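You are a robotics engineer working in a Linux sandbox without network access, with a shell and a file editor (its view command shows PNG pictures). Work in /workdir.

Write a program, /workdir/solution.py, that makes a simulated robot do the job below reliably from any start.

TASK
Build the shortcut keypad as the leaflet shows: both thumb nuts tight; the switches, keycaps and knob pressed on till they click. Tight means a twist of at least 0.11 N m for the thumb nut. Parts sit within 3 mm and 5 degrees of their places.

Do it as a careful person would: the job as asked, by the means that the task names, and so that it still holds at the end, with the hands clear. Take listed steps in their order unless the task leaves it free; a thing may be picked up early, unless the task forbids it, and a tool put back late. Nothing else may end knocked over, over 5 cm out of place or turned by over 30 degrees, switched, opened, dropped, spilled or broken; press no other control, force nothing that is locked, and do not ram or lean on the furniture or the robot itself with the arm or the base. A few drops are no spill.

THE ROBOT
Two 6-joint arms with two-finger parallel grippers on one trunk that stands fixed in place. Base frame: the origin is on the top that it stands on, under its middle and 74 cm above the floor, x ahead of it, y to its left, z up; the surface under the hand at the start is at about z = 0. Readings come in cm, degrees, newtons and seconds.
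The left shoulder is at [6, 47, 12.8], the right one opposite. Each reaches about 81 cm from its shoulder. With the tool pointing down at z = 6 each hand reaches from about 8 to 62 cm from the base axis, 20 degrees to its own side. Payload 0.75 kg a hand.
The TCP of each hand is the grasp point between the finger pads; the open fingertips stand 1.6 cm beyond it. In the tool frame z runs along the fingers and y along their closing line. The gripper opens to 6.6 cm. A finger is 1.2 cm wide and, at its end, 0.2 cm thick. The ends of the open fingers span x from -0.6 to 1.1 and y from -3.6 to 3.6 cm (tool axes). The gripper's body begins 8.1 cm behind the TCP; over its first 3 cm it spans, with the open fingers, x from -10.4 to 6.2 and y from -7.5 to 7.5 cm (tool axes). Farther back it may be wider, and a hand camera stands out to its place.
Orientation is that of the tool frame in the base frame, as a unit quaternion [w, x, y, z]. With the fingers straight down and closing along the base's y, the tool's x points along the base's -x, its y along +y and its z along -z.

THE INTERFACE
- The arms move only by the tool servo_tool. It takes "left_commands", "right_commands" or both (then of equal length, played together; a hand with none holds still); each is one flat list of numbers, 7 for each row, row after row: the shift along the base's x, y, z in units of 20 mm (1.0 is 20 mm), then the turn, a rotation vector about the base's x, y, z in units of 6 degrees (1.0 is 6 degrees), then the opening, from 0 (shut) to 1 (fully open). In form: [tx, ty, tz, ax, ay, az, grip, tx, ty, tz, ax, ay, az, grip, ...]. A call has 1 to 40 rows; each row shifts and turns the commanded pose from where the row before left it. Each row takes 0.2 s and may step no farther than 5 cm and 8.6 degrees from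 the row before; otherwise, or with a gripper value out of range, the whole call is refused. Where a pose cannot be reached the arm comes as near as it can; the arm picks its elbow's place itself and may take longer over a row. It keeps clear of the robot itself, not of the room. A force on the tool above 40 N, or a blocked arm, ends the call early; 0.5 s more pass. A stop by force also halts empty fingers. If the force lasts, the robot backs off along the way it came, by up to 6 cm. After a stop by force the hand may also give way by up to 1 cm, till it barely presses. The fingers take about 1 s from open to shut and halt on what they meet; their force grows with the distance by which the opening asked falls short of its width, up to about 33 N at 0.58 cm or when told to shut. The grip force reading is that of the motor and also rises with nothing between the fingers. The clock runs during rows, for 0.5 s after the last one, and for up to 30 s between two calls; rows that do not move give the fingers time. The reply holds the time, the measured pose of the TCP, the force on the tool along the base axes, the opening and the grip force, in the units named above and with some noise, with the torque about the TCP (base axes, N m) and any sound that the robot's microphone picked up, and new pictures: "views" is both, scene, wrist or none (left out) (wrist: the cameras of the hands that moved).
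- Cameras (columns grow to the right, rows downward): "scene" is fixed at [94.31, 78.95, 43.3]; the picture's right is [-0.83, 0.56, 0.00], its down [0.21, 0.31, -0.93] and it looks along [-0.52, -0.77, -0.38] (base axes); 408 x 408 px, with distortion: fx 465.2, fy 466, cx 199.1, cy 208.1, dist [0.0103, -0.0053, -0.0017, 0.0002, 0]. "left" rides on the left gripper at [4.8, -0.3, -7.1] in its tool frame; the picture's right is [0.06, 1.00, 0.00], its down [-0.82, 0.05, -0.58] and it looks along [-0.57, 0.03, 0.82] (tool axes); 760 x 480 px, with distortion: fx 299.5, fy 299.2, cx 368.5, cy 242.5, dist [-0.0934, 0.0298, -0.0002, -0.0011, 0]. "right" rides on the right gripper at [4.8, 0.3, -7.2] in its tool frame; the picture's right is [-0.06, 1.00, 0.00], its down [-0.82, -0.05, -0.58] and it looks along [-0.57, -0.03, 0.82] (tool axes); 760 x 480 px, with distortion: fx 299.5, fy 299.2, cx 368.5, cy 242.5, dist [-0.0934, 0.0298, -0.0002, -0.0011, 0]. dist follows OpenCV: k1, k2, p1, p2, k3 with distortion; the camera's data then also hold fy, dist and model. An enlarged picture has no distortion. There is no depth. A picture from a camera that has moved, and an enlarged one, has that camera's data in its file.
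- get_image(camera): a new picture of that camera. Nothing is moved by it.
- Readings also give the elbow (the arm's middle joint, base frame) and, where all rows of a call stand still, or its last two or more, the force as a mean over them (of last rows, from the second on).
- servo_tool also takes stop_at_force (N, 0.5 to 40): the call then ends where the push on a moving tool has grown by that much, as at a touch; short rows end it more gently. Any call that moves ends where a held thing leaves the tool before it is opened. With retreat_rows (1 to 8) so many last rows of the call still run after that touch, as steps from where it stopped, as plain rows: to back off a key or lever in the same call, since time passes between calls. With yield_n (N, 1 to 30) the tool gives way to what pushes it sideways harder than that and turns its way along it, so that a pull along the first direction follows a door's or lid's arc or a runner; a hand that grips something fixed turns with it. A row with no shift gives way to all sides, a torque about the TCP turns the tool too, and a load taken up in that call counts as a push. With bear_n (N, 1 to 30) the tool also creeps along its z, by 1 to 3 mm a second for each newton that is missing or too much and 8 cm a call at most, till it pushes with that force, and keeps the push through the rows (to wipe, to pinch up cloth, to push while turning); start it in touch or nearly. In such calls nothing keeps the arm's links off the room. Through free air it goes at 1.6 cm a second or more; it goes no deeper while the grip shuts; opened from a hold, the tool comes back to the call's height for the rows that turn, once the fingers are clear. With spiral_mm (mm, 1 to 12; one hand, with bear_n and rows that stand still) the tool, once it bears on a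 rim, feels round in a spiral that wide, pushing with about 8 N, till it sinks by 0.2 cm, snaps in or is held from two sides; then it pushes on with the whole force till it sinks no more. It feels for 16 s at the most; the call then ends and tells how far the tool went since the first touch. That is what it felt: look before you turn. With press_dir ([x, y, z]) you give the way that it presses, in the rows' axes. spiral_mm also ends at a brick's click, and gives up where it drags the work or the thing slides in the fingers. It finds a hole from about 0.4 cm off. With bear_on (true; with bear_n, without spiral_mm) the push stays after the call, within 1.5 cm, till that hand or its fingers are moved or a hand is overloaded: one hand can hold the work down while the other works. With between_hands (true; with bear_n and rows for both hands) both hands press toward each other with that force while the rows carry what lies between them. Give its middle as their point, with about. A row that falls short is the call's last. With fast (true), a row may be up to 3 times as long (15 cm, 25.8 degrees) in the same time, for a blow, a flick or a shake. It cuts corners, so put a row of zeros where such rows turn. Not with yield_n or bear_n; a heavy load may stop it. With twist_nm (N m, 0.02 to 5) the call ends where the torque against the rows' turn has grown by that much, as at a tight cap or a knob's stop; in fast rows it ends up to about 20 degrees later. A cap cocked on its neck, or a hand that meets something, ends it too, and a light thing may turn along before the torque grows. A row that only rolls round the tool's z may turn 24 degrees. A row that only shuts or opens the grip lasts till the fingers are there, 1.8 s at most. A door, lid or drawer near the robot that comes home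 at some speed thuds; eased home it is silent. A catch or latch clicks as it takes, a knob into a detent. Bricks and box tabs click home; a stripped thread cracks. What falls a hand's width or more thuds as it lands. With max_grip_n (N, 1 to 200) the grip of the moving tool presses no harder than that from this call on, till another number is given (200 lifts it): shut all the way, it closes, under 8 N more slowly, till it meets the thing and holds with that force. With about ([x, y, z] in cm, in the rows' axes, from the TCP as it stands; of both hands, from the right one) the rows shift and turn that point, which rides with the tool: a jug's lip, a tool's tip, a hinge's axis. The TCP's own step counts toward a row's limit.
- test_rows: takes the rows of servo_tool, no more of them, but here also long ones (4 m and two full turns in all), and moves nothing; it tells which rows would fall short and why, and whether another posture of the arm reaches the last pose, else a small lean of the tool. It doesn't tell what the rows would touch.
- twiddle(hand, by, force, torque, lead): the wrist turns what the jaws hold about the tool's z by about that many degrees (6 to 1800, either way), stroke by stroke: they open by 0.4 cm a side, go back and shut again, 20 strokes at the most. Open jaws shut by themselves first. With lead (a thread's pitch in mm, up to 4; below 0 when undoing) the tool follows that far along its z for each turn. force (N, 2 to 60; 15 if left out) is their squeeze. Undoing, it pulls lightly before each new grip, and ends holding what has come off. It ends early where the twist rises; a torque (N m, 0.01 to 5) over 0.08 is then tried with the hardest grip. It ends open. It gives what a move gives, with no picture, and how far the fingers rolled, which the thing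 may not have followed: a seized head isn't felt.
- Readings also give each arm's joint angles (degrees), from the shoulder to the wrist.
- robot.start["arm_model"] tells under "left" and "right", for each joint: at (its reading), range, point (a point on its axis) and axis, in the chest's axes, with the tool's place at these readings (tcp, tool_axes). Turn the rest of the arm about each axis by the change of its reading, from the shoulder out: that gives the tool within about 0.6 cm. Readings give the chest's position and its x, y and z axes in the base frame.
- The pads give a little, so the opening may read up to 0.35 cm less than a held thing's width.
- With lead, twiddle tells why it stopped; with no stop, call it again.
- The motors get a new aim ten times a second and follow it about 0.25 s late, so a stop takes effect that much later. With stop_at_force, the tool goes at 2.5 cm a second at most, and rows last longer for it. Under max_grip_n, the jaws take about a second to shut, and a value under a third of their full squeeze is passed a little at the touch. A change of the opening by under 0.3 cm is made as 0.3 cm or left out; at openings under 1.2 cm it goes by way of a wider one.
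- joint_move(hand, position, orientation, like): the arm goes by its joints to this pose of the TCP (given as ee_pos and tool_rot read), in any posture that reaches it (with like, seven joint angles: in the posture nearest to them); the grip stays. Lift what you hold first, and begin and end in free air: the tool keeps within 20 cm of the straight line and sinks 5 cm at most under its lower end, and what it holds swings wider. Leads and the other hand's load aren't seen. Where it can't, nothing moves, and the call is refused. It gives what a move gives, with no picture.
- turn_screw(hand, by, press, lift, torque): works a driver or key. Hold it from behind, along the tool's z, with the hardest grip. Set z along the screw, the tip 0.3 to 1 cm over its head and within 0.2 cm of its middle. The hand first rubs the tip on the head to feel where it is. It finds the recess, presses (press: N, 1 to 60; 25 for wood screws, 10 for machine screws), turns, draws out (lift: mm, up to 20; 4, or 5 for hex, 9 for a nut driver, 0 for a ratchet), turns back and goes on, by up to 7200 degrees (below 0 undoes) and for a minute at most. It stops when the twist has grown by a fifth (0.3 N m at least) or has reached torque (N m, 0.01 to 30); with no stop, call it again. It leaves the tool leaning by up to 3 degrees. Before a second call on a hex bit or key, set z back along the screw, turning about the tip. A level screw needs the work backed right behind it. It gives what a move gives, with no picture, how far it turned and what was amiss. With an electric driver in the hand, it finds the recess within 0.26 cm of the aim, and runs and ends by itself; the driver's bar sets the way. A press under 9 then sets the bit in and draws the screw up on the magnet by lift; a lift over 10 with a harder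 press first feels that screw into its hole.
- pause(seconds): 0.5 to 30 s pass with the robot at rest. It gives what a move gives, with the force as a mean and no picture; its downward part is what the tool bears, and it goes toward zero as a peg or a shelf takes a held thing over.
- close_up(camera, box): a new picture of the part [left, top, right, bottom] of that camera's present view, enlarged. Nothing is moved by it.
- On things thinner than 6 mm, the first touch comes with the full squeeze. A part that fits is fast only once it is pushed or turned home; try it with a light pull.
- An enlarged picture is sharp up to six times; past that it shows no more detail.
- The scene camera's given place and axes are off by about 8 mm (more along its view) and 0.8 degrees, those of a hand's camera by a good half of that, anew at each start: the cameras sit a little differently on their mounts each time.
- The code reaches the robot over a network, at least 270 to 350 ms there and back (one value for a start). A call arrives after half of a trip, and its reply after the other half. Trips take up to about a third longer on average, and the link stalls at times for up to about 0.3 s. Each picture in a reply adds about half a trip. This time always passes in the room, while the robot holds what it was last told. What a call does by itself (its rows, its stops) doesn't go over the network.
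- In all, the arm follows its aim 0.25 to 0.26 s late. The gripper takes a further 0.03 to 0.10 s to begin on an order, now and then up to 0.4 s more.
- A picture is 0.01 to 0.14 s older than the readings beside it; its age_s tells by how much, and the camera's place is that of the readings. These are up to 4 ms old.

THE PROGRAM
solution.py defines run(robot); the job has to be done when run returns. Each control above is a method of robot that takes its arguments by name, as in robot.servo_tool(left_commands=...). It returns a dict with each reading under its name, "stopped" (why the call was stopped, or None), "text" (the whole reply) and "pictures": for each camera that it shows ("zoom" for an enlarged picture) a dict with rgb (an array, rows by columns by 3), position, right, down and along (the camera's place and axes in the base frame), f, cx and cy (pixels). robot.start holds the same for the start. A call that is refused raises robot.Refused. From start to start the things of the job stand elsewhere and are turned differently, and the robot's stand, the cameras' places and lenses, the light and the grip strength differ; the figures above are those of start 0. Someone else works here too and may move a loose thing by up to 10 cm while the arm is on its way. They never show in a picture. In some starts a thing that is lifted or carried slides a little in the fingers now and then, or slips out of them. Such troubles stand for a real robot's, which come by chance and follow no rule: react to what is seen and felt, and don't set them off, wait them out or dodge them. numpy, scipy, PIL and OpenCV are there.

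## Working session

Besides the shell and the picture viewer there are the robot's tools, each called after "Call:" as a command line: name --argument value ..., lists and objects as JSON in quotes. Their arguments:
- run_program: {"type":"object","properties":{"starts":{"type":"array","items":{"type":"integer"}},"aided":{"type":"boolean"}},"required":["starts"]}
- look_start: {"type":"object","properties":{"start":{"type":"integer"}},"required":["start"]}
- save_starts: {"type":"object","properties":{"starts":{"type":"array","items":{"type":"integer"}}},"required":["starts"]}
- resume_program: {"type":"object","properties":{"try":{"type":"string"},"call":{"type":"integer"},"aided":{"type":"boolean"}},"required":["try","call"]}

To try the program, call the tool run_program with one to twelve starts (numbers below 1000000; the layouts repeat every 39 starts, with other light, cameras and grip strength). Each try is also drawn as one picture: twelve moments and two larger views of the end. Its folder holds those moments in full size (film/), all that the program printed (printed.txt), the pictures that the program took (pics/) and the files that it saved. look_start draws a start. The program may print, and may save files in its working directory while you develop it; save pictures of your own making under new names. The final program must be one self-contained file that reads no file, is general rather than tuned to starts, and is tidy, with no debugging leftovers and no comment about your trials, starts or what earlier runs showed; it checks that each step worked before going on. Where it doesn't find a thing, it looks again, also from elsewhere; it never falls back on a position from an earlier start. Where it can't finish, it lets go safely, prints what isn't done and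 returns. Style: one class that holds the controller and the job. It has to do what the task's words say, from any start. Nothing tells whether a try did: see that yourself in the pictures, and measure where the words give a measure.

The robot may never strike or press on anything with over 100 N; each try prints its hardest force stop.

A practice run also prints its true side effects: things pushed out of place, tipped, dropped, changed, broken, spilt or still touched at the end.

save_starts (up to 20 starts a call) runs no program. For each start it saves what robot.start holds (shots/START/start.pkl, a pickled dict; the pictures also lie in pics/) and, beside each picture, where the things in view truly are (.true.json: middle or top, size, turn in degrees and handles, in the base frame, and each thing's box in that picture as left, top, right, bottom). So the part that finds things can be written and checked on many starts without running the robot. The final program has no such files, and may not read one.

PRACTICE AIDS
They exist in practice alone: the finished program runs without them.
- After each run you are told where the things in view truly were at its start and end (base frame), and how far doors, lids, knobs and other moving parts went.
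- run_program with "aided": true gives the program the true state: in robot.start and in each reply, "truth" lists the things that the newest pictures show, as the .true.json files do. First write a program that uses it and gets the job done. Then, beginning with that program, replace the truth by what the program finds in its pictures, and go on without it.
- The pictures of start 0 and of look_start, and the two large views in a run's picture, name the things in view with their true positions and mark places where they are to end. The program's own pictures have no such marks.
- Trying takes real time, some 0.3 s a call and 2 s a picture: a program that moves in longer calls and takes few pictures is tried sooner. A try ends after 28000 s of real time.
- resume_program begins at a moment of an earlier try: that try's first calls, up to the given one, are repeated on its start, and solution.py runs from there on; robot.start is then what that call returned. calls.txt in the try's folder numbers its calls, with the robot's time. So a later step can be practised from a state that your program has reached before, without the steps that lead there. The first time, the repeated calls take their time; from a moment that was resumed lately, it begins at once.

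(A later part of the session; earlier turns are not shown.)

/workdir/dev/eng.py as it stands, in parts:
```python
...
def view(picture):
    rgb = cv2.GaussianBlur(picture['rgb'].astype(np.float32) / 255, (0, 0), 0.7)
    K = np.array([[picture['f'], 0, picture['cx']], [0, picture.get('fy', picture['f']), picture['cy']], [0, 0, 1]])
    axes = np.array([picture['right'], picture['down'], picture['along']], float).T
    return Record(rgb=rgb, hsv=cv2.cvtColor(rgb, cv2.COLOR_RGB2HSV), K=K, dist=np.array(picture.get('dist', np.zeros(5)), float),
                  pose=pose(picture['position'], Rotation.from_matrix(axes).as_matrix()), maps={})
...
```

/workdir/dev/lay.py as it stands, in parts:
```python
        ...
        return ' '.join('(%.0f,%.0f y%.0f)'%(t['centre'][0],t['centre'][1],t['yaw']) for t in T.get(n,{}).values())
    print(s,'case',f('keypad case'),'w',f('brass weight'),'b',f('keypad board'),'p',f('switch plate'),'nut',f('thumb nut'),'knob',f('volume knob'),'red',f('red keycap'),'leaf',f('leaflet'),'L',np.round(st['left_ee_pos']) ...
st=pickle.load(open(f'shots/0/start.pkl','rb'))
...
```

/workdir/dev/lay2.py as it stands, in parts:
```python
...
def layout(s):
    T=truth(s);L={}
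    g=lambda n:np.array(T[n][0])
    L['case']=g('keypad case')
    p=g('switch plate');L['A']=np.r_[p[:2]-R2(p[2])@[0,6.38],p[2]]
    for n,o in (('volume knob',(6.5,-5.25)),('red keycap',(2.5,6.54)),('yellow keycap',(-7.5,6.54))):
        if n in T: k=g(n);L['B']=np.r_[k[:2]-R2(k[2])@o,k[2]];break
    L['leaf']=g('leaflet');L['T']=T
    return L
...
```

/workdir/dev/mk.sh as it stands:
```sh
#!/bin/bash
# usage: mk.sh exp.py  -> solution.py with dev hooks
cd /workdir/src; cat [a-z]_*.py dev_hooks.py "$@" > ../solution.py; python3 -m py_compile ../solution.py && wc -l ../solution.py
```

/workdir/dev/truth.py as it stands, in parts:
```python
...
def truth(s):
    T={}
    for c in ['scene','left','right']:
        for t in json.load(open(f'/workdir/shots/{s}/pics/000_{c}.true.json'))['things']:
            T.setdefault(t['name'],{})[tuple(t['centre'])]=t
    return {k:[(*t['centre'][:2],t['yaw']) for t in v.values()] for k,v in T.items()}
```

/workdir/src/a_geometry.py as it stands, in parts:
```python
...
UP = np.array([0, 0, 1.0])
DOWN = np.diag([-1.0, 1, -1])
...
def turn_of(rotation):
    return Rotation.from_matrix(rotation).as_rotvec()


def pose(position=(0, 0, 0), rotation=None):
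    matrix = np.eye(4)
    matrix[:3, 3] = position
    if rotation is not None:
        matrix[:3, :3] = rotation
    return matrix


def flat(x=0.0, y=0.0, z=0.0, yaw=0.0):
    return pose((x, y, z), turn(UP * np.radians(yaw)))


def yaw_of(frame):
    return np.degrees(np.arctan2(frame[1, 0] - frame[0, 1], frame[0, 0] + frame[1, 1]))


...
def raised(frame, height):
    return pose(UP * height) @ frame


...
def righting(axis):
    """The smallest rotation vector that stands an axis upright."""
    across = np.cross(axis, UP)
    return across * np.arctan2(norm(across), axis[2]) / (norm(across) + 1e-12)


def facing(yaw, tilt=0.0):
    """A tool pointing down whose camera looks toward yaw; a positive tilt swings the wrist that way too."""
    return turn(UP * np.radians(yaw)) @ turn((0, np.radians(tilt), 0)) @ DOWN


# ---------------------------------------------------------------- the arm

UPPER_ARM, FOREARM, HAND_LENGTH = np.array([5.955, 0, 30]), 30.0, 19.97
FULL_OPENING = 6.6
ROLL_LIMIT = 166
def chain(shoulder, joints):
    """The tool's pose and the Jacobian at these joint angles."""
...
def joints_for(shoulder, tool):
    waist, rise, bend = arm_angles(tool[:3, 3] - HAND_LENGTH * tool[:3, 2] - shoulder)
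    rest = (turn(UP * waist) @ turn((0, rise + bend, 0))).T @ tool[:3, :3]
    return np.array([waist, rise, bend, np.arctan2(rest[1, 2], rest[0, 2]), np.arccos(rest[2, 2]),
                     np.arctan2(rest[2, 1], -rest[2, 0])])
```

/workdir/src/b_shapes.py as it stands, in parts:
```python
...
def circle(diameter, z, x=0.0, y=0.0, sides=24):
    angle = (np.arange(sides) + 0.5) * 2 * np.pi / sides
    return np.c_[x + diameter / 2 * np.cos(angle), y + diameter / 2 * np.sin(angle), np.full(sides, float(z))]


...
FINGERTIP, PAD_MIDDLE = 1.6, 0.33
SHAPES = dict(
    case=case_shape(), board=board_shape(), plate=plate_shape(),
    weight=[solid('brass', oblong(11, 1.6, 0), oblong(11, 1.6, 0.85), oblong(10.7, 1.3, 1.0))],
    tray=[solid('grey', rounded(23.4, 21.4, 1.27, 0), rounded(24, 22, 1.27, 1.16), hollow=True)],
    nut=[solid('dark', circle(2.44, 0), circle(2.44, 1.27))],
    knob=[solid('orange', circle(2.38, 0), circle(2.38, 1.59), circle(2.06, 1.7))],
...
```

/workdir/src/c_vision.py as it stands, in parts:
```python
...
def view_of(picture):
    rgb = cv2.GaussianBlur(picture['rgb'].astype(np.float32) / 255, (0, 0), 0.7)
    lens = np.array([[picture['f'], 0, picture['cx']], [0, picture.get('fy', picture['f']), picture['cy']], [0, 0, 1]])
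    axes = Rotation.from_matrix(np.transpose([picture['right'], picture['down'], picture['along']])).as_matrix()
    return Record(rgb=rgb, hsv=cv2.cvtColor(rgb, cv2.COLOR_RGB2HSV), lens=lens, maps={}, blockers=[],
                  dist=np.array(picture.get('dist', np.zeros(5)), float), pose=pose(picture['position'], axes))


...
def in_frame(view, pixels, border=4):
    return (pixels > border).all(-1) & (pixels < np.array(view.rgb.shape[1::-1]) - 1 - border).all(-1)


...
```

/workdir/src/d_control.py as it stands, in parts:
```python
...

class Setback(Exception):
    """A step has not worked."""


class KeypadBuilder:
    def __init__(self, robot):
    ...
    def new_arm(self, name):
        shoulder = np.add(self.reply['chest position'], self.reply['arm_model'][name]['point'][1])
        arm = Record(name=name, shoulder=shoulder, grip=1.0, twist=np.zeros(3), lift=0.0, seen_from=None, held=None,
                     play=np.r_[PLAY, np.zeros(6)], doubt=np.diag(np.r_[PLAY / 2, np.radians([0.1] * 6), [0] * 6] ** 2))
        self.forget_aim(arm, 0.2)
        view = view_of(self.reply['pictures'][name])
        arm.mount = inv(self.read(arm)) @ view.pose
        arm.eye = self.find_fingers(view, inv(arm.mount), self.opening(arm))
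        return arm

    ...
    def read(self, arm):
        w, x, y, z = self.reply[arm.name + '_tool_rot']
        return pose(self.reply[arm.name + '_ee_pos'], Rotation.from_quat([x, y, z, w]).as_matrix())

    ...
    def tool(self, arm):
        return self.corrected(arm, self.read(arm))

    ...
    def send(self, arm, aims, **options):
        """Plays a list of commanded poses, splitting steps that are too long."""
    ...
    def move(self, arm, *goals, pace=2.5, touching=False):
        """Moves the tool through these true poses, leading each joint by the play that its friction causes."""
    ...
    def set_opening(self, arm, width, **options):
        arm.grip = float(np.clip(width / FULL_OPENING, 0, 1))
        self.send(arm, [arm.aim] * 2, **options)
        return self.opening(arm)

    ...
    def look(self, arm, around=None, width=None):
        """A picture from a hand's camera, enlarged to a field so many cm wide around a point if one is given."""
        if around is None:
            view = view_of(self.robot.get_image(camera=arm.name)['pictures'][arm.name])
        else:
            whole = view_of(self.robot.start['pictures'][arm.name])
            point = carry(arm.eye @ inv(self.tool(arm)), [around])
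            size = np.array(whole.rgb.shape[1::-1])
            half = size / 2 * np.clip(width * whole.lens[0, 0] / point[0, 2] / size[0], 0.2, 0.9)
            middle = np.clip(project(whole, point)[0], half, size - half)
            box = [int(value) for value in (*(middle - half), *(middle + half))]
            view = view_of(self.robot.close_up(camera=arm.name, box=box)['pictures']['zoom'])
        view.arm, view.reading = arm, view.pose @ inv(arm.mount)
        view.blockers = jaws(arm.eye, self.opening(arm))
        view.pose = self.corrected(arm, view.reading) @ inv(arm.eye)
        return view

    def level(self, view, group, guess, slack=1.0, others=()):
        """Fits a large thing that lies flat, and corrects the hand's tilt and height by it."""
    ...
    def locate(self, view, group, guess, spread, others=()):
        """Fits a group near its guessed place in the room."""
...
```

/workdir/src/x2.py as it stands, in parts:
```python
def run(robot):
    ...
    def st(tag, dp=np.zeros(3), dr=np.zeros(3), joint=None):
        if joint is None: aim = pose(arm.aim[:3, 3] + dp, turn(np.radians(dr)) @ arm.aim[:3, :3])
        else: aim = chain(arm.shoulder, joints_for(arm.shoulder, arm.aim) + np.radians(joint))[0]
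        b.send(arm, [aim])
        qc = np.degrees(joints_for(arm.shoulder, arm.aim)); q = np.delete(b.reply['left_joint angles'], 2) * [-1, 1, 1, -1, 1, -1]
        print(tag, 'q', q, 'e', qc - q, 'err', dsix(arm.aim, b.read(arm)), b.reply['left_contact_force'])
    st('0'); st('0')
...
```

```bash
cd /workdir; python3 - <<'E'
p='src/d_control.py'; s=open(p).read()
s=s.replace('''class Setback(Exception):
    """A step has not worked."""


''','')
s=s.replace("""        arm.mount = inv(self.read(arm)) @ view.pose
""","""        arm.mount = inv(self.read(arm)) @ view.pose
        arm.camera = Record(lens=view.lens, dist=view.dist, size=view.size)
""")
s=s.replace("""            whole = view_of(self.robot.start['pictures'][arm.name])
""","""            whole, size = arm.camera, arm.camera.size
""").replace("""            size = np.array(whole.rgb.shape[1::-1])
""","")
open(p,'w').write(s)
p='src/c_vision.py'; s=open(p).read()
s=s.replace("lens=lens, maps={}, blockers=[],","lens=lens, size=np.array(rgb.shape[1::-1]), maps={}, blockers=[],")
s=s.replace("np.array(view.rgb.shape[1::-1]) - 1 - border","view.size - 1 - border")
open(p,'w').write(s)
p='src/a_geometry.py'; s=open(p).read()
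s=s.replace("""

# ---------------------------------------------------------------- the arm
""","""

def pinching(point, yaw, tilt=0.0):
    \"\"\"The tool pose that has the middle of the fingertips at a point.\"\"\"
    return pose(point, facing(yaw, tilt)) @ flat(-PAD_MIDDLE, 0, -FINGERTIP)


# ---------------------------------------------------------------- the arm
""")
open(p,'w').write(s)
E
cat > src/dev_hooks.py <<'E'


# ================= development only
import pickle, time, os, copy, traceback
np.set_printoptions(precision=2, suppress=True, linewidth=220)
LOG = []
STATES = {}
VIEWS = []
def draw(v, *fits, scale=1):
    im = cv2.resize((v.rgb[..., ::-1] * 255).astype(np.uint8), None, fx=scale, fy=scale, interpolation=cv2.INTER_CUBIC)
    for f in fits:
        s = f.samples
        if s is None: continue
        for p, g in zip(s.at, s.good):
            cv2.circle(im, tuple((((p + .5) * scale - .5) * 16).round().astype(int)), 14, (0, 255, 255) if g else (0, 0, 255), -1, cv2.LINE_AA, 4)
    return im
def shot(v, tag, *fits):
    n = len(LOG)
    cv2.imwrite(f'v{n:03d}_{tag}.jpg', draw(v, *fits), [1, 92])
    d = {k: x for k, x in vars(v).items() if k not in ('rgb', 'hsv', 'maps', 'arm')}
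    d.update(rgb=cv2.imencode('.png', (v.rgb * 255).round().astype(np.uint8))[1], arm=copy.deepcopy(v.arm), fits=[(f.pose, getattr(f, 'place', None)) for f in fits])
    pickle.dump(d, open(f'v{n:03d}_{tag}.pkl', 'wb'))
def load_view(path):
    d = pickle.load(open(path, 'rb')); v = Record(**d); v.rgb = cv2.imdecode(d['rgb'], 1).astype(np.float32) / 255
    v.hsv = cv2.cvtColor(v.rgb, cv2.COLOR_RGB2HSV); v.maps = {}
    return v
def six(T):
    return np.r_[T[:3, 3], np.degrees(turn_of(T[:3, :3]))]
def xyzt(T):
    return np.r_[T[:3, 3], -np.degrees(righting(T[:3, 2] * np.sign(T[2, 2])))[:2], yaw_of(T if T[2, 2] > 0 else T @ pose(rotation=DOWN))]
def dsix(A, B):
    return np.r_[B[:3, 3] - A[:3, 3], np.degrees(turn_of(B[:3, :3] @ A[:3, :3].T))]
class Spy:
    def __init__(s, robot): s.r = robot; s.start = robot.start; s.Refused = robot.Refused; s.truth = robot.start.get('truth')
    def __getattr__(s, name):
        def f(**k):
            r = getattr(s.r, name)(**k)
            LOG.append((name, k, {a: b for a, b in r.items() if a != 'pictures'}))
            if r.get('truth') and r.get('pictures'): s.truth = r['truth']
            if name not in ('get_image', 'close_up'):
                extra = {a: b for a, b in r.items() if not a.startswith(('left_', 'right_', 'chest')) and a not in ('t', 'text', 'pictures', 'truth', 'stopped', 'stops so far') and 'mean force' not in a and 'joints allow' not in a}
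                if extra or r['stopped']: print('   !', len(LOG), name, r['t'], r['stopped'], extra)
            return r
        return f
def things(truth):
    T = {}
    for t in (truth['things'] if isinstance(truth, dict) else truth): T.setdefault(t['name'], []).append(t)
    return T
def save_state(b, tag=''):
    print('== state', len(LOG), tag, 't', b.reply['t'])
    pickle.dump((len(LOG), {k: ({a: c for a, c in v.items() if a != 'pictures'} if k == 'reply' else v) for k, v in vars(b).items() if k != 'robot'}), open(f'state{len(LOG):03d}.pkl', 'wb'))
def load_state(robot, path):
    b = KeypadBuilder.__new__(KeypadBuilder); n, d = pickle.load(open(path, 'rb')); vars(b).update(d); b.robot = robot
    LOG.extend([None] * n)
    return b
def run(robot):
    try: experiment(Spy(robot))
    except Exception: traceback.print_exc(file=__import__('sys').stdout)
    pickle.dump(LOG, open('log.pkl', 'wb'))
E
cat > src/x3.py <<'E'
ONE = lambda n: [(SHAPES[n], np.eye(4))]
def tru(b, *names):
    T = things(b.robot.truth)
    for n in names:
        for t in T.get(n, []): print('      truth', n, t['centre'], t['yaw'], t['tilt'])
def mv(b, arm, *goals, tag='', **k):
    b.move(arm, *goals, **k)
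    print('   mv', len(LOG), tag, b.reply['t'], 'err', dsix(goals[-1], b.tool(arm)), 'F', b.reply[arm.name + '_contact_force'])
def rep(tag, f): print(' fit', len(LOG), tag, xyzt(f.place), f'share {f.share:.2f} n {f.count}', getattr(f, 'doubt', np.zeros(6)) * [1, 1, 1, 57, 57, 57])
def experiment(robot):
    b = KeypadBuilder(robot); arm = b.right
    case = flat(43.8, -1.9, 0, 89); tray = flat(45.88, -27.9, 0, 90)
    parts = dict(weight=flat(52.7, -28, .45, 90), board=flat(46.7, -27.9, 1.32, 90), plate=flat(39.5, -27.9, 1.2, 90))
    s = b.tool(arm); TILT = 15
    mv(b, arm, pose(s[:3, 3] + (8, -5, 0), s[:3, :3]), pinching((44, -22, 14), -90, TILT))
    v = b.look(arm); f = b.level(v, ONE('tray'), tray); rep('tray', f); shot(v, 'tray', f); print(np.degrees(arm.twist), arm.lift)
    inside = []
    for name, grip_z, width, seat, true_name in (('weight', .35, 1.6, .32, 'brass weight'), ('board', -.4, 4.26, 1.53, 'keypad board'), ('plate', -.25, 5.4, 1.7, 'switch plate')):
        place = parts[name]; others = [(SHAPES[n], p) for n, p in parts.items() if n != name]
        arm.grip = min(1, (width + 1.3) / 6.6)
        for h in (6, 2.5):
            mv(b, arm, pinching(place[:3, 3] + UP * (grip_z + h), yaw_of(place) + 180, TILT))
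            v = b.look(arm); f = b.level(v, ONE(name), place, .6, others) if name != 'weight' else b.locate(v, ONE(name), place, np.array([.6, .6, .2, .5, .5, 3]), others)
            rep(name, f); shot(v, name, f); print(np.degrees(arm.twist), arm.lift); place = flat(*f.place[:2, 3], place[2, 3], yaw_of(f.place))
        goal = pinching(place[:3, 3] + UP * grip_z, yaw_of(place) + 180, TILT)
        mv(b, arm, raised(goal, 1), pace=1); mv(b, arm, goal, pace=1)
        v = b.look(arm); f = b.locate(v, ONE(name), place, np.array([.3, .3, .2, 1, 1, 2]), others); rep(name, f); shot(v, name + '_at', f)
        print('open', b.set_opening(arm, 0), b.reply['right_finger_force'])
        arm.held = inv(b.tool(arm)) @ f.place
        mv(b, arm, raised(goal, 5)); del parts[name]
        v = b.look(arm); f = b.locate(v, ONE(name), b.tool(arm) @ arm.held, np.array([.3, .3, .3, 3, 3, 2])); rep('held', f); shot(v, name + '_held', f); tru(b, true_name)
        arm.held = inv(arm.eye) @ f.pose
        hover = 2.2 if name == 'weight' else 3.7
        mv(b, arm, case @ flat(-3, -4, 6) @ inv(arm.held))
        seen = []
        for side, h in ((-4, 5), (-4, max(hover, 3.2)), (4, max(hover, 3.2))):
            mv(b, arm, case @ flat(0, side, h) @ inv(arm.held))
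            v = b.look(arm)
            g = b.locate(v, ONE(name), b.tool(arm) @ arm.held, np.array([.2, .2, .2, 2, 2, 2])); arm.held = inv(arm.eye) @ g.pose
            f = b.level(v, ONE('case') + inside, case, .7, [(SHAPES[name], g.place)])
            rep('held', g); rep('case', f); shot(v, name + '_case', f, g); print(np.degrees(arm.twist), arm.lift, 'held', six(arm.held))
            case = flat(*f.place[:2, 3], 0, yaw_of(f.place)); seen.append(np.r_[case[:2, 3], 0, yaw_of(case)])
        case = flat(*np.mean(seen[1:], 0)); tru(b, true_name, 'keypad case')
        save_state(b, name + ' sighted')
        for h in (hover + .6, hover, hover):
            mv(b, arm, raised(case, h) @ inv(arm.held), pace=1)
        v = b.look(arm); g = b.locate(v, ONE(name), b.tool(arm) @ arm.held, np.array([.2, .2, .2, 2, 2, 2])); f = b.locate(v, ONE('case'), case, np.array([.2, .2, .1, .5, .5, 1]), [(SHAPES[name], g.place)])
        rep('held', g); rep('case', f); shot(v, name + '_over', f, g); tru(b, true_name, 'keypad case')
        for h in np.linspace(hover, seat, 5)[1:]:
            mv(b, arm, raised(case, h) @ inv(arm.held), pace=1, touching=True)
        v = b.look(arm); shot(v, name + '_down'); tru(b, true_name, 'keypad case')
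        print('open', b.set_opening(arm, min(6.6, width + 1)))
        mv(b, arm, raised(b.tool(arm), 6))
        inside = [(SHAPES[name], flat(z=seat))]
        v = b.look(arm); g = b.locate(v, ONE(name), raised(case, seat), np.array([.2, .2, .2, 2, 2, 2]), [(SHAPES['case'], case)]); f = b.locate(v, ONE('case'), case, np.array([.2, .2, .1, .5, .5, 1]), [(SHAPES[name], g.place)])
        rep('put', g); rep('case', f); shot(v, name + '_put', f, g); tru(b, true_name, 'keypad case')
        save_state(b, name + ' put')
E
dev/mk.sh x3.py
```

```text
717 ../solution.py
```

Call:
run_program --starts '[1]' --aided true

```text
start 1: the program ran to its end; ended at 146 s after 89 calls; force stops 0; side effects: none; picture: runs/008_start1/film.png
truly, at the start (base frame, cm): keypad case middle [43.8, -1.9, 1.6], turned 89.0 degrees; brass weight middle [52.7, -28.0, 0.9], turned 90.0 degrees; keypad board middle [46.7, -27.9, 2.0], turned 90.0 degrees; switch plate middle [39.5, -27.9, 1.5], turned 90.0 degrees; thumb nut middle [53.6, 17.3, 1.1], turned 93.0 degrees; thumb nut middle [53.2, 23.8, 1.1], turned 93.0 degrees; key switch middle [47.7, 16.4, 1.2], turned 93.0 degrees; key switch middle [47.4, 21.4, 1.2], turned 93.0 degrees; key switch middle [47.1, 26.4, 1.2], turned 93.0 degrees; key switch middle [46.8, 31.4, 1.2], turned 93.0 degrees; red keycap middle [41.3, 26.1, 1.0], turned 93.0 degrees; yellow keycap middle [41.9, 16.1, 1.0], turned 93.0 degrees; green keycap middle [41.0, 31.0, 1.0], turned 93.0 degrees; blue keycap middle [41.6, 21.1, 1.0], turned 93.0 degrees; volume knob middle [52.8, 30.8, 1.3], turned 93.0 degrees; leaflet middle [16.0, 0.8, 13.3], turned 90.0 degrees
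truly, at the end (base frame, cm): keypad case middle [41.3, -1.9, 1.6], turned 92.0 degrees; brass weight middle [41.3, -1.5, 1.3], turned 92.0 degrees; keypad board middle [49.7, -1.0, 0.9], turned 93.0 degrees; switch plate middle [45.0, -1.5, 1.5], turned 92.0 degrees; thumb nut middle [53.6, 17.3, 1.1], turned 93.0 degrees; thumb nut middle [53.2, 23.8, 1.1], turned 93.0 degrees; key switch middle [47.7, 16.4, 1.2], turned 93.0 degrees; key switch middle [47.4, 21.4, 1.2], turned 93.0 degrees; key switch middle [47.1, 26.4, 1.2], turned 93.0 degrees; key switch middle [46.8, 31.4, 1.2], turned 93.0 degrees; red keycap middle [41.3, 26.1, 1.0], turned 93.0 degrees; yellow keycap middle [41.9, 16.1, 1.0], turned 93.0 degrees; green keycap middle [41.0, 31.0, 1.0], turned 93.0 degrees; blue keycap middle [41.6, 21.1, 1.0], turned 93.0 degrees; volume knob middle [52.8, 30.8, 1.3], turned 93.0 degrees; leaflet middle [16.0, 0.8, 13.3], turned 90.0 degrees
8]
 fit 73 held [47.63 -1.94  4.81 -0.24  0.22 90.48] share 0.95 n 287 [0.01 0.   0.01 0.36 0.1  0.05]
 fit 73 case [43.74 -2.17  0.02 -0.08  0.02 90.65] share 0.08 n 36 [0.28 0.14 0.25 0.99 1.06 0.59]
[ 1.85 -1.55  0.03] 0.2557776327103509 held [  0.21  -0.     1.28 178.3    0.14  23.26]
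   mv 74  123.2 err [-0.12  0.03 -0.45 -0.21  0.27 -0.2 ] F [12.6, 12.5, 0.9]
 fit 75 held [47.53 -2.07  3.29 -0.42  0.29 90.41] share 0.98 n 294 [0.01 0.   0.01 0.36 0.09 0.05]
 fit 75 case [43.55 -1.95 -0.02 -0.06  0.04 91.27] share 0.12 n 40 [0.28 0.14 0.23 0.89 0.88 0.55]
[ 1.85 -1.55  0.03] 0.2557776327103509 held [  0.21  -0.     1.28 178.25   0.11  23.22]
   mv 76  126.7 err [-0.1  -0.1  -0.51 -0.49  0.78 -0.18] F [10.6, 12.4, -1.3]
 fit 77 held [39.32 -2.07  3.28 -0.57  0.73 91.08] share 0.99 n 298 [0.01 0.   0.01 0.37 0.1  0.04]
 fit 77 case [43.67 -1.89 -0.03  0.09  0.1  92.4 ] share 0.06 n 35 [0.05 0.08 0.12 1.   0.95 0.63]
[ 1.85 -1.55  0.03] 0.2557776327103509 held [  0.21   0.     1.27 178.16   0.1   23.18]
      truth switch plate [39.3, -1.9, 3.9] 90.0 1
      truth keypad case [41.3, -1.9, 1.6] 92.0 0
== state 77 plate sighted t 126.7
   mv 78  130.0 err [-0.05  0.15  0.38 -0.01 -0.31  0.17] F [-11.0, -12.2, -2.1]
   mv 79  131.7 err [-0.03  0.02 -0.   -0.17 -0.31  0.17] F [-5.0, -4.9, 0.6]
   mv 80  133.4 err [ 0.07  0.09  0.06 -0.17 -0.29  0.01] F [-11.9, -11.1, -0.8]
 fit 81 held [43.57 -1.77  3.75 -0.25 -0.07 91.92] share 0.98 n 296 [0.01 0.   0.01 0.37 0.1  0.05]
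 fit 81 case [43.61 -1.92  0.    0.   -0.   91.83] share 0.00 n 0 [0. 0. 0. 0. 0. 0.]
      truth switch plate [43.6, -1.6, 4.3] 91.0 0
      truth keypad case [41.3, -1.9, 1.6] 92.0 0
   mv 82  135.8 err [ 0.06 -0.09 -0.23 -0.08 -0.2  -0.06] F [3.3, 3.2, 2.5]
   mv 83  137.5 err [-0.19 -0.    0.13 -0.25 -0.05  0.05] F [-6.7, -7.5, 0.0]
   mv 84  139.2 err [-0.05  0.14  0.56  0.4  -0.18 -0.06] F [-1.1, -1.1, 7.8]
   mv 85  141.1 err [ 0.04  0.12  0.47  0.31 -0.1  -0.13] F [-0.4, 1.8, 8.0]
      truth switch plate [43.5, -1.5, 2.7] 91.0 4
      truth keypad case [41.3, -1.9, 1.6] 92.0 0
open 6.42
   mv 88  145.5 err [ 0.04 -0.07 -0.41 -0.17  0.03 -0.24] F [0.4, 1.1, -4.4]
 fit 89 put [43.41 -1.86  1.79 -0.26 -0.   91.88] share 0.11 n 30 [0.06 0.03 0.11 1.91 0.98 0.27]
 fit 89 case [43.67 -1.92 -0.   -0.    0.02 92.06] share 0.06 n 5 [0.12 0.12 0.09 0.49 0.49 0.8 ]
      truth switch plate [45.0, -1.5, 1.5] 92.0 31
      truth keypad case [41.3, -1.9, 1.6] 92.0 0
== state 89 plate put t 145.5
```

```bash
cd /workdir; head -75 runs/008_start1/printed.txt | cut -c1-170 | sed 's/  */ /g'; ls runs/008_start1 | head -50 | tr '\n' ' '
```

```text
 mv 1 5.7 err [-0.1 0.05 -0.41 -1.18 0.76 -0.8 ] F [10.8, 6.1, 1.5]
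 fit 2 tray [ 45.55 -28.07 0. -0. -0. 90.74] share 0.96 n 160 [0.01 0.03 0.02 0.3 0.18 0.09]
[ 2.39 -0.58 0. ] 0.43474412363983106
 mv 3 9.1 err [ 0.01 -0.48 -0.27 -0.46 -0.37 0.64] F [-9.8, -2.3, -0.5]
 fit 4 weight [ 52.42 -27.98 0.68 0.01 0.01 91.14] share 0.98 n 100 [0.02 0.01 0.05 0.5 0.48 0.15]
[ 2.39 -0.58 0. ] 0.43474412363983106
 mv 5 11.8 err [-0.4 -0.35 -0.35 -0.22 0.68 -0.26] F [0.6, -0.3, 3.1]
 fit 6 weight [ 52.45 -27.97 0.68 0.09 0.01 91.32] share 1.00 n 132 [0.02 0.01 0.03 0.49 0.45 0.09]
[ 2.39 -0.58 0. ] 0.43474412363983106
 mv 7 14.3 err [-0. 0.05 -0.05 0.03 0.22 -0.02] F [-9.2, -2.8, 1.3]
 mv 8 16.0 err [-0.22 -0.02 -0.02 -0.05 -0.23 0.24] F [1.4, -0.3, 6.6]
 fit 9 weight [ 52.51 -27.99 0.7 0.42 0.14 91.41] share 1.00 n 156 [0.02 0.01 0.02 0.93 0.5 0.07]
open 1.54 26.8
 mv 11 20.4 err [-0.41 0.01 -0.42 -0.55 0.91 0.25] F [2.6, 0.8, -8.0]
 fit 12 held [ 51.93 -27.96 5.36 0.27 1.7 91.34] share 0.96 n 131 [0.02 0.03 0.03 1.86 0.58 0.07]
 truth brass weight [52.1, -27.9, 5.6] 90.0 1
 mv 13 24.6 err [-0.15 0.32 -0.59 -0.33 0.18 0.54] F [-13.2, -12.3, -2.3]
 mv 14 26.5 err [-0.17 0.04 -0.11 -0.06 -0.15 -0.17] F [-13.9, -14.3, -2.7]
 fit 15 held [47.54 -1.89 4.91 0.02 -0.26 88.83] share 0.46 n 62 [0.06 0.03 0.08 1.96 1.75 0.23]
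 fit 15 case [43.72 -2.16 0. -0. -0. 89.39] share 0.95 n 137 [0.02 0.02 0.03 0.71 0.33 0.17]
[ 2.9 -0.95 0.01] 0.3491120688320013 held [ 0.27 0.01 1.66 -178.33 -0.57 -21.65]
 mv 16 29.1 err [-0.18 0.09 -0.18 0.03 0.45 -0.04] F [-12.5, -11.6, -1.7]
 fit 17 held [47.43 -2.08 3.04 0.07 0.34 89.32] share 0.45 n 61 [0.06 0.03 0.09 1.96 1.75 0.24]
 fit 17 case [43.74 -2.17 0. -0. -0. 89.44] share 0.89 n 163 [0.01 0.01 0.02 0.33 0.21 0.1 ]
[ 2.94 -0.95 0. ] 0.3571592752271666 held [ 0.27 0. 1.65 -178.5 -0.65 -21.46]
 mv 18 32.3 err [-0.01 -0.08 -0.07 -0.21 0.18 -0.13] F [10.7, 11.3, -2.7]
 fit 19 held [39.93 -2.18 3.17 -0.19 0.49 89.97] share 0.37 n 48 [0.08 0.03 0.19 1.97 1.96 0.22]
 fit 19 case [43.76 -2.04 0. -0. 0. 89.95] share 1.00 n 177 [0.01 0.01 0.02 0.39 0.25 0.09]
[ 2.85 -1.26 0.01] 0.4670159293393006 held [ 0.26 0.3 1.64 -178.2 0.29 -21.12]
 truth brass weight [39.6, -1.9, 3.7] 88.0 1
 truth keypad case [43.8, -1.9, 1.6] 89.0 0
== state 19 weight sighted t 32.3
 mv 20 35.4 err [-0.17 0.04 0.15 -0.1 -0.11 0.31] F [-10.6, -10.9, -2.3]
 mv 21 37.1 err [-0. -0.16 0.02 -0. -0.15 -0.1 ] F [1.2, 1.8, 1.7]
 mv 22 38.8 err [-0.16 -0.07 -0.11 -0.18 0.04 -0.16] F [-10.5, -12.2, -0.5]
 fit 23 held [43.21 -2.07 2.1 -0.74 -0.08 89.07] share 1.00 n 136 [0.02 0.02 0.03 1.55 0.55 0.08]
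 fit 23 case [43.79 -2.09 0.07 0.1 0.25 89.83] share 1.00 n 275 [0.01 0.01 0.01 0.34 0.11 0.06]
 truth brass weight [43.2, -1.9, 2.5] 88.0 1
 truth keypad case [43.8, -1.9, 1.6] 89.0 0
 mv 24 41.2 err [ 0.05 0.08 0.11 -0.43 -0.06 -0.08] F [-9.4, -10.0, -0.6]
 mv 25 42.9 err [ 0.11 0.25 0.59 0.31 -0.46 -0.15] F [7.4, 8.1, -3.1]
 mv 26 44.8 err [ 0.13 0.21 0.36 0.39 -0.36 -0.3 ] F [0.1, -1.4, 4.0]
 mv 27 46.5 err [ 0.19 0.36 0.74 0.87 -0.52 -0.32] F [-2.2, -3.0, 9.4]
 truth brass weight [43.5, -1.4, 1.5] 87.0 0
 truth keypad case [43.8, -1.9, 1.6] 89.0 0
open 2.64
 mv 30 50.8 err [ 0.11 0.21 0.48 0.08 -0.29 0.28] F [-0.8, -0.2, -4.9]
 fit 31 put [43.52 -2.04 0.29 0.36 -0.37 88.4 ] share 0.54 n 50 [0.11 0.03 0.16 1.95 1.87 0.21]
 fit 31 case [43.73 -2.08 0.05 0.18 0.14 89.51] share 0.99 n 279 [0.02 0.01 0.02 0.38 0.19 0.05]
 truth brass weight [43.5, -1.4, 1.5] 87.0 0
 truth keypad case [43.8, -1.9, 1.6] 89.0 0
== state 31 weight put t 50.8
 mv 32 55.2 err [ 0.17 0.25 0.93 0.61 -0.92 -0.14] F [7.3, 3.9, -2.7]
 fit 33 board [ 47.01 -27.87 1.32 0. 0. 91.42] share 0.97 n 208 [0.02 0.01 0.03 0.93 0.29 0.07]
[ 2.22 -1.08 0.02] 0.30928139033797897
 mv 34 58.1 err [ 0.12 0.02 -0.05 -0.03 0.02 0.08] F [1.2, 0.7, 4.0]
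 fit 35 board [ 47.03 -27.88 1.32 0. 0. 91.64] share 0.93 n 210 [0.01 0.01 0.02 0.44 0.19 0.06]
[ 2.14 -1.06 0.02] 0.27391226774478694
 mv 36 60.7 err [-0.04 -0.03 -0.12 0.05 0.03 -0.3 ] F [1.4, 1.1, 5.2]
 mv 37 62.3 err [-0.08 0.02 -0.09 0.05 0.14 0.05] F [0.8, -0.4, 3.8]
 fit 38 board [ 47.01 -27.91 1.3 0.19 -0.26 91.76] share 0.90 n 195 [0.02 0. 0.02 0.49 0.15 0.06]
open 4.25 26.4
 mv 40 67.3 err [-0.07 0.04 -0.26 -0.03 -0.12 0.17] F [1.2, 0.9, -5.3]
 fit 41 held [ 46.9 -27.91 6.33 0.63 0.43 91.82] share 0.87 n 180 [0.02 0. 0.02 0.46 0.14 0.05]
 truth keypad board [47.1, -27.9, 7.0] 90.0 0
 mv 42 71.4 err [-0.17 -0.09 -0.24 -0.19 0.21 0.08] F [-12.5, -11.0, -1.3]
 mv 43 73.5 err [-0.04 0.12 0.01 -0.22 0.29 0.08] F [-14.2, -14.4, -1.9]
 fit 44 held [47.6 -1.95 5.01 -0.43 0.23 89.77] share 0.90 n 187 [0.02 0. 0.02 0.46 0.14 0.05]
 fit 44 case [43.74 -2.12 0. -0. -0. 89.65] share 0.66 n 119 [0.05 0.06 0.12 0.56 0.68 0.39]
[ 2.97 -1.5 0.02] 0.42882587628538493 held [ 0.39 0.02 1. -178.2 -0.17 -22.38]
 mv 45 76.0 err [ 0.02 -0.11 -0.01 -0.15 0.09 0.12] F [-1.8, -3.7, 2.3]
 fit 46 held [47.62 -2.14 3.69 -0.45 0.22 89.84] share 0.89 n 185 [0.02 0. 0.02 0.46 0.14 0.05]
 fit 46 case [43.73 -2.13 0. -0. -0. 89.9 ] share 0.67 n 132 [0.03 0.03 0.05 0.32 0.3 0.21]
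[ 3.1 -1.63 0.02] 0.4371675933388093 held [ 0.42 0.02 1. -178.14 -0.21 -22.64]
 mv 47 79.3 err [ 0.04 -0.08 -0.37 -0.1 0.28 0.07] F [10.3, 11.5, -1.9]
calls.txt film film.png log.pkl pics printed.txt solution.py state019.pkl state031.pkl state048.pkl state060.pkl state077.pkl state089.pkl v002_tray.jpg v002_tray.pkl v004_weight.jpg v004_weight.pkl v006_weight.jpg v006_weight.pkl v009_weight_at.jpg v009_weight_at.pkl v012_weight_held.jpg v012_weight_held.pkl v015_weight_case.jpg v015_weight_case.pkl v017_weight_case.jpg v017_weight_case.pkl v019_weight_case.jpg v019_weight_case.pkl v023_weight_over.jpg v023_weight_over.pkl v028_weight_down.jpg v028_weight_down.pkl v031_weight_put.jpg v031_weight_put.pkl v033_board.jpg v033_board.pkl v035_board.jpg v035_board.pkl v038_board_at.jpg v038_board_at.pkl v041_board_held.jpg v041_board_held.pkl v044_board_case.jpg v044_board_case.pkl v046_board_case.jpg v046_board_case.pkl v048_board_case.jpg v048_board_case.pkl v052_board_over.jpg 
```

View /workdir/runs/008_start1/film.png

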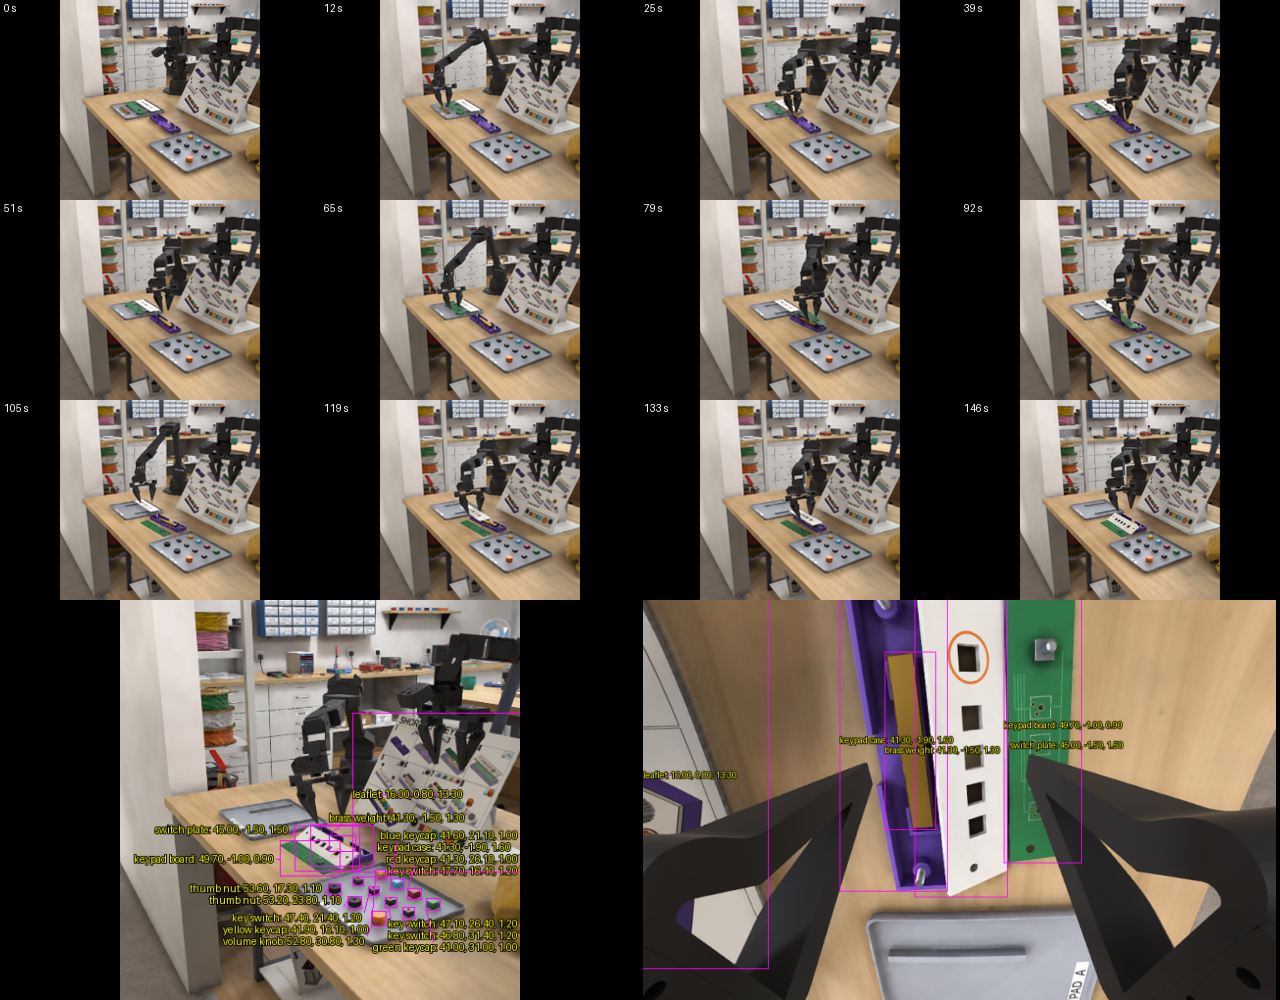

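```bash
cd /workdir; sed -n 76,112p runs/008_start1/printed.txt | cut -c1-170 | sed 's/  */ /g'; cd runs/008_start1; python3 ../../dev/grid.py 2 0.85 v012*.jpg v017*.jpg v023*.jpg v031*.jpg v046*.jpg v052*.jpg; ls ../../dev/m.png m.png; cat ../../dev/grid.py
```

```text
 fit 48 held [39.69 -2.15 3.3 -0.25 0.8 89.83] share 0.88 n 182 [0.02 0. 0.02 0.49 0.15 0.06]
 fit 48 case [43.64 -1.81 -0.01 -0.03 -0.02 90.22] share 0.18 n 61 [0.06 0.03 0.06 0.53 0.42 0.2 ]
[ 3.1 -1.63 0.02] 0.4371675933388093 held [ 0.41 0.05 1.03 -177.63 -0.5 -22.65]
 truth keypad board [39.6, -2.0, 4.1] 89.0 1
 truth keypad case [42.3, -1.9, 1.6] 98.0 0
== state 48 board sighted t 79.3
 mv 49 82.5 err [ 0.07 -0.08 0.09 -0.16 -0.09 -0.33] F [-11.2, -11.5, -1.1]
 mv 50 84.2 err [-0.12 -0.06 -0.06 -0. -0.11 -0.17] F [2.4, 1.3, 2.9]
 mv 51 85.9 err [ 0.07 0.03 0.14 -0.16 -0.35 0.29] F [-6.9, -6.5, 0.6]
 fit 52 held [43.64 -1.94 3.84 -0.17 -0.69 90.38] share 0.88 n 184 [0.02 0. 0.02 0.48 0.15 0.06]
 fit 52 case [43.68 -1.97 -0. 0. -0. 90.06] share 0.00 n 0 [0.2 0.2 0.1 0.5 0.5 0.99]
 truth keypad board [43.6, -1.7, 4.6] 89.0 1
 truth keypad case [42.3, -1.9, 1.6] 98.0 0
 mv 53 88.2 err [ 0.13 0.04 0.25 0.08 -0.54 -0.07] F [-0.2, 0.1, 3.6]
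 mv 54 90.0 err [ 0.15 0.05 0.27 0.32 -0.62 -0.08] F [2.9, 3.2, 4.1]
 mv 55 91.7 err [ 0.13 0.19 0.73 0.57 -0.68 -0.18] F [-3.1, -5.1, 3.9]
 mv 56 93.6 err [ 0.15 0.23 1.24 1.22 -0.85 -0.12] F [-5.6, -6.5, 10.1]
 truth keypad board [43.7, -1.5, 3.6] 89.0 3
 truth keypad case [42.3, -1.9, 1.6] 98.0 0
open 5.26
 mv 59 98.0 err [ 0.02 0.05 -0.02 -0. -0.19 0.13] F [1.3, 1.0, -5.2]
 fit 60 put [43.68 -1.97 1.53 -0. -0. 90.06] share 0.00 n 0 [0.2 0.2 0.2 1.99 1.99 1.99]
 fit 60 case [43.58 -1.94 -0.02 -0.02 -0.01 90.06] share 0.12 n 79 [0.08 0.02 0.07 0.48 0.43 0.13]
 truth keypad board [49.2, -1.0, 0.9] 96.0 5
 truth keypad case [42.3, -1.9, 1.6] 98.0 0
== state 60 board put t 98.0
 mv 61 102.4 err [ 0.44 -0.08 0.88 0.6 -1.51 -0.07] F [7.9, 2.5, -1.1]
 fit 62 plate [ 39.86 -27.9 1.2 0. 0. 91.53] share 1.00 n 264 [0.01 0.01 0.03 0.75 0.22 0.06]
[ 2.05 -1.48 0.03] 0.31021006140160545
 mv 63 105.1 err [ 0.11 0.03 0.11 -0.07 -0. 0.1 ] F [1.1, 0.3, 3.8]
 fit 64 plate [ 39.86 -27.89 1.2 0. 0. 91.78] share 0.99 n 293 [0.01 0. 0.02 0.38 0.13 0.05]
[ 1.85 -1.55 0.03] 0.2557776327103509
 mv 65 107.7 err [ 0.11 -0.01 0.06 -0.14 -0.18 -0.56] F [0.9, -0.7, 4.2]
 mv 66 109.6 err [-0.01 0.14 -0.02 0.19 0.18 0.4 ] F [-0.4, -0.1, 2.6]
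 fit 67 plate [ 39.81 -27.89 1.19 0.13 0.16 91.91] share 1.00 n 313 [0.01 0. 0.01 0.33 0.09 0.04]
open 5.32 27.2
 mv 69 114.5 err [-0.17 -0.01 -0.05 -0.14 0.15 -0.51] F [1.9, 0.2, -6.3]
../../dev/m.png
import sys,cv2,numpy as np,glob
# usage: grid.py cols scale files...
cols=int(sys.argv[1]); sc=float(sys.argv[2]); fs=sys.argv[3:]
ims=[cv2.imread(f) for f in fs]
ims=[cv2.resize(i,None,fx=sc,fy=sc,interpolation=cv2.INTER_AREA if sc<1 else cv2.INTER_CUBIC) for i in ims]
H=max(i.shape[0] for i in ims);W=max(i.shape[1] for i in ims)
M=np.zeros((H*((len(ims)+cols-1)//cols),W*cols,3),np.uint8)
for k,i in enumerate(ims):
    cv2.putText(i,fs[k].split('/')[-1][:-4],(4,14),0,0.5,(255,255,0),1)
    M[k//cols*H:k//cols*H+i.shape[0],k%cols*W:k%cols*W+i.shape[1]]=i
cv2.imwrite('/workdir/dev/m.png',M)ls: cannot access 'm.png': No such file or directory
```

View /workdir/dev/m.png

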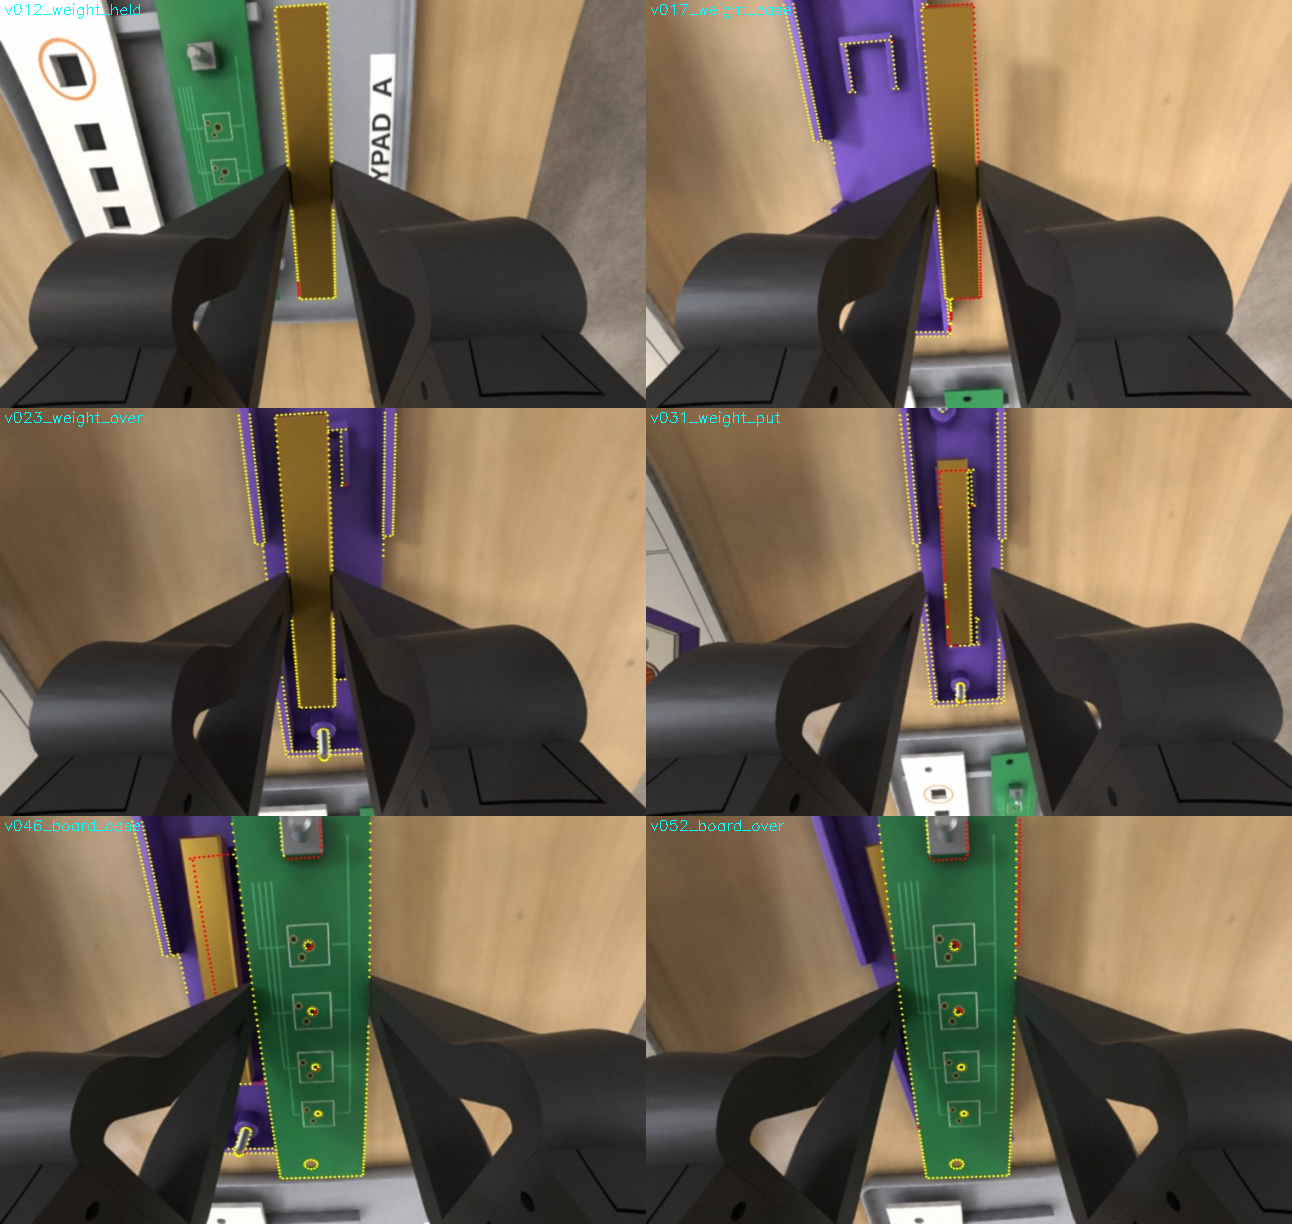

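```bash
cd /workdir
cat > src/x4.py <<'E'
def experiment(robot):
    b = KeypadBuilder(robot); rng = np.random.default_rng(0); DATA = []
    for arm, P, R in ((b.right, (44, -4, 8), facing(-90, 15)), (b.left, (30, 29, 6), facing(0))):
        s = b.tool(arm); b.move(arm, pose(s[:3, 3] + (8, 0, 0), s[:3, :3]), pose((P[0], P[1], 18), facing(0)), pose(P, R))
        J = lambda T: joints_for(arm.shoulder, T); C = lambda q: chain(arm.shoulder, q)[0]
        W = np.radians([.3, 1.0, .5, .3, .3, .3])
        for mode in ('plain', 'dither', 'jump'):
            q0 = J(pose(P, R)); q = q0.copy(); sense = np.ones(6)
            for k in range(22):
                step = np.radians(rng.uniform(.15, .6, 6)); sense = np.where(q > q0 + rng.normal(0, .005, 6), -1, 1)
                q = q + sense * step; aim = q + sense * W
                soft = aim.copy(); soft[1] = q[1]
                aims = {'plain': [aim - sense * step * .6, aim - sense * step * .25, aim, aim, aim, aim],
                        'dither': [aim - sense * step * .6, aim - sense * step * .25, aim, soft, aim, aim, aim, aim, q],
                        'jump': [aim, aim, aim, aim, q]}[mode]
                before = J(b.read(arm)); b.send(arm, [C(a) for a in aims]); after = J(b.read(arm))
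                DATA.append((arm.name, mode, sense, aim, before, after, b.read(arm), dict(b.reply, pictures=0)))
                print(arm.name, mode, sense, np.degrees(aim - after), np.degrees(after - before))
        if arm is b.right: b.move(arm, pose((42, -25, 15), facing(0)))
    pickle.dump(DATA, open('data.pkl', 'wb'))
E
dev/mk.sh x4.py
```

```text
680 ../solution.py
```

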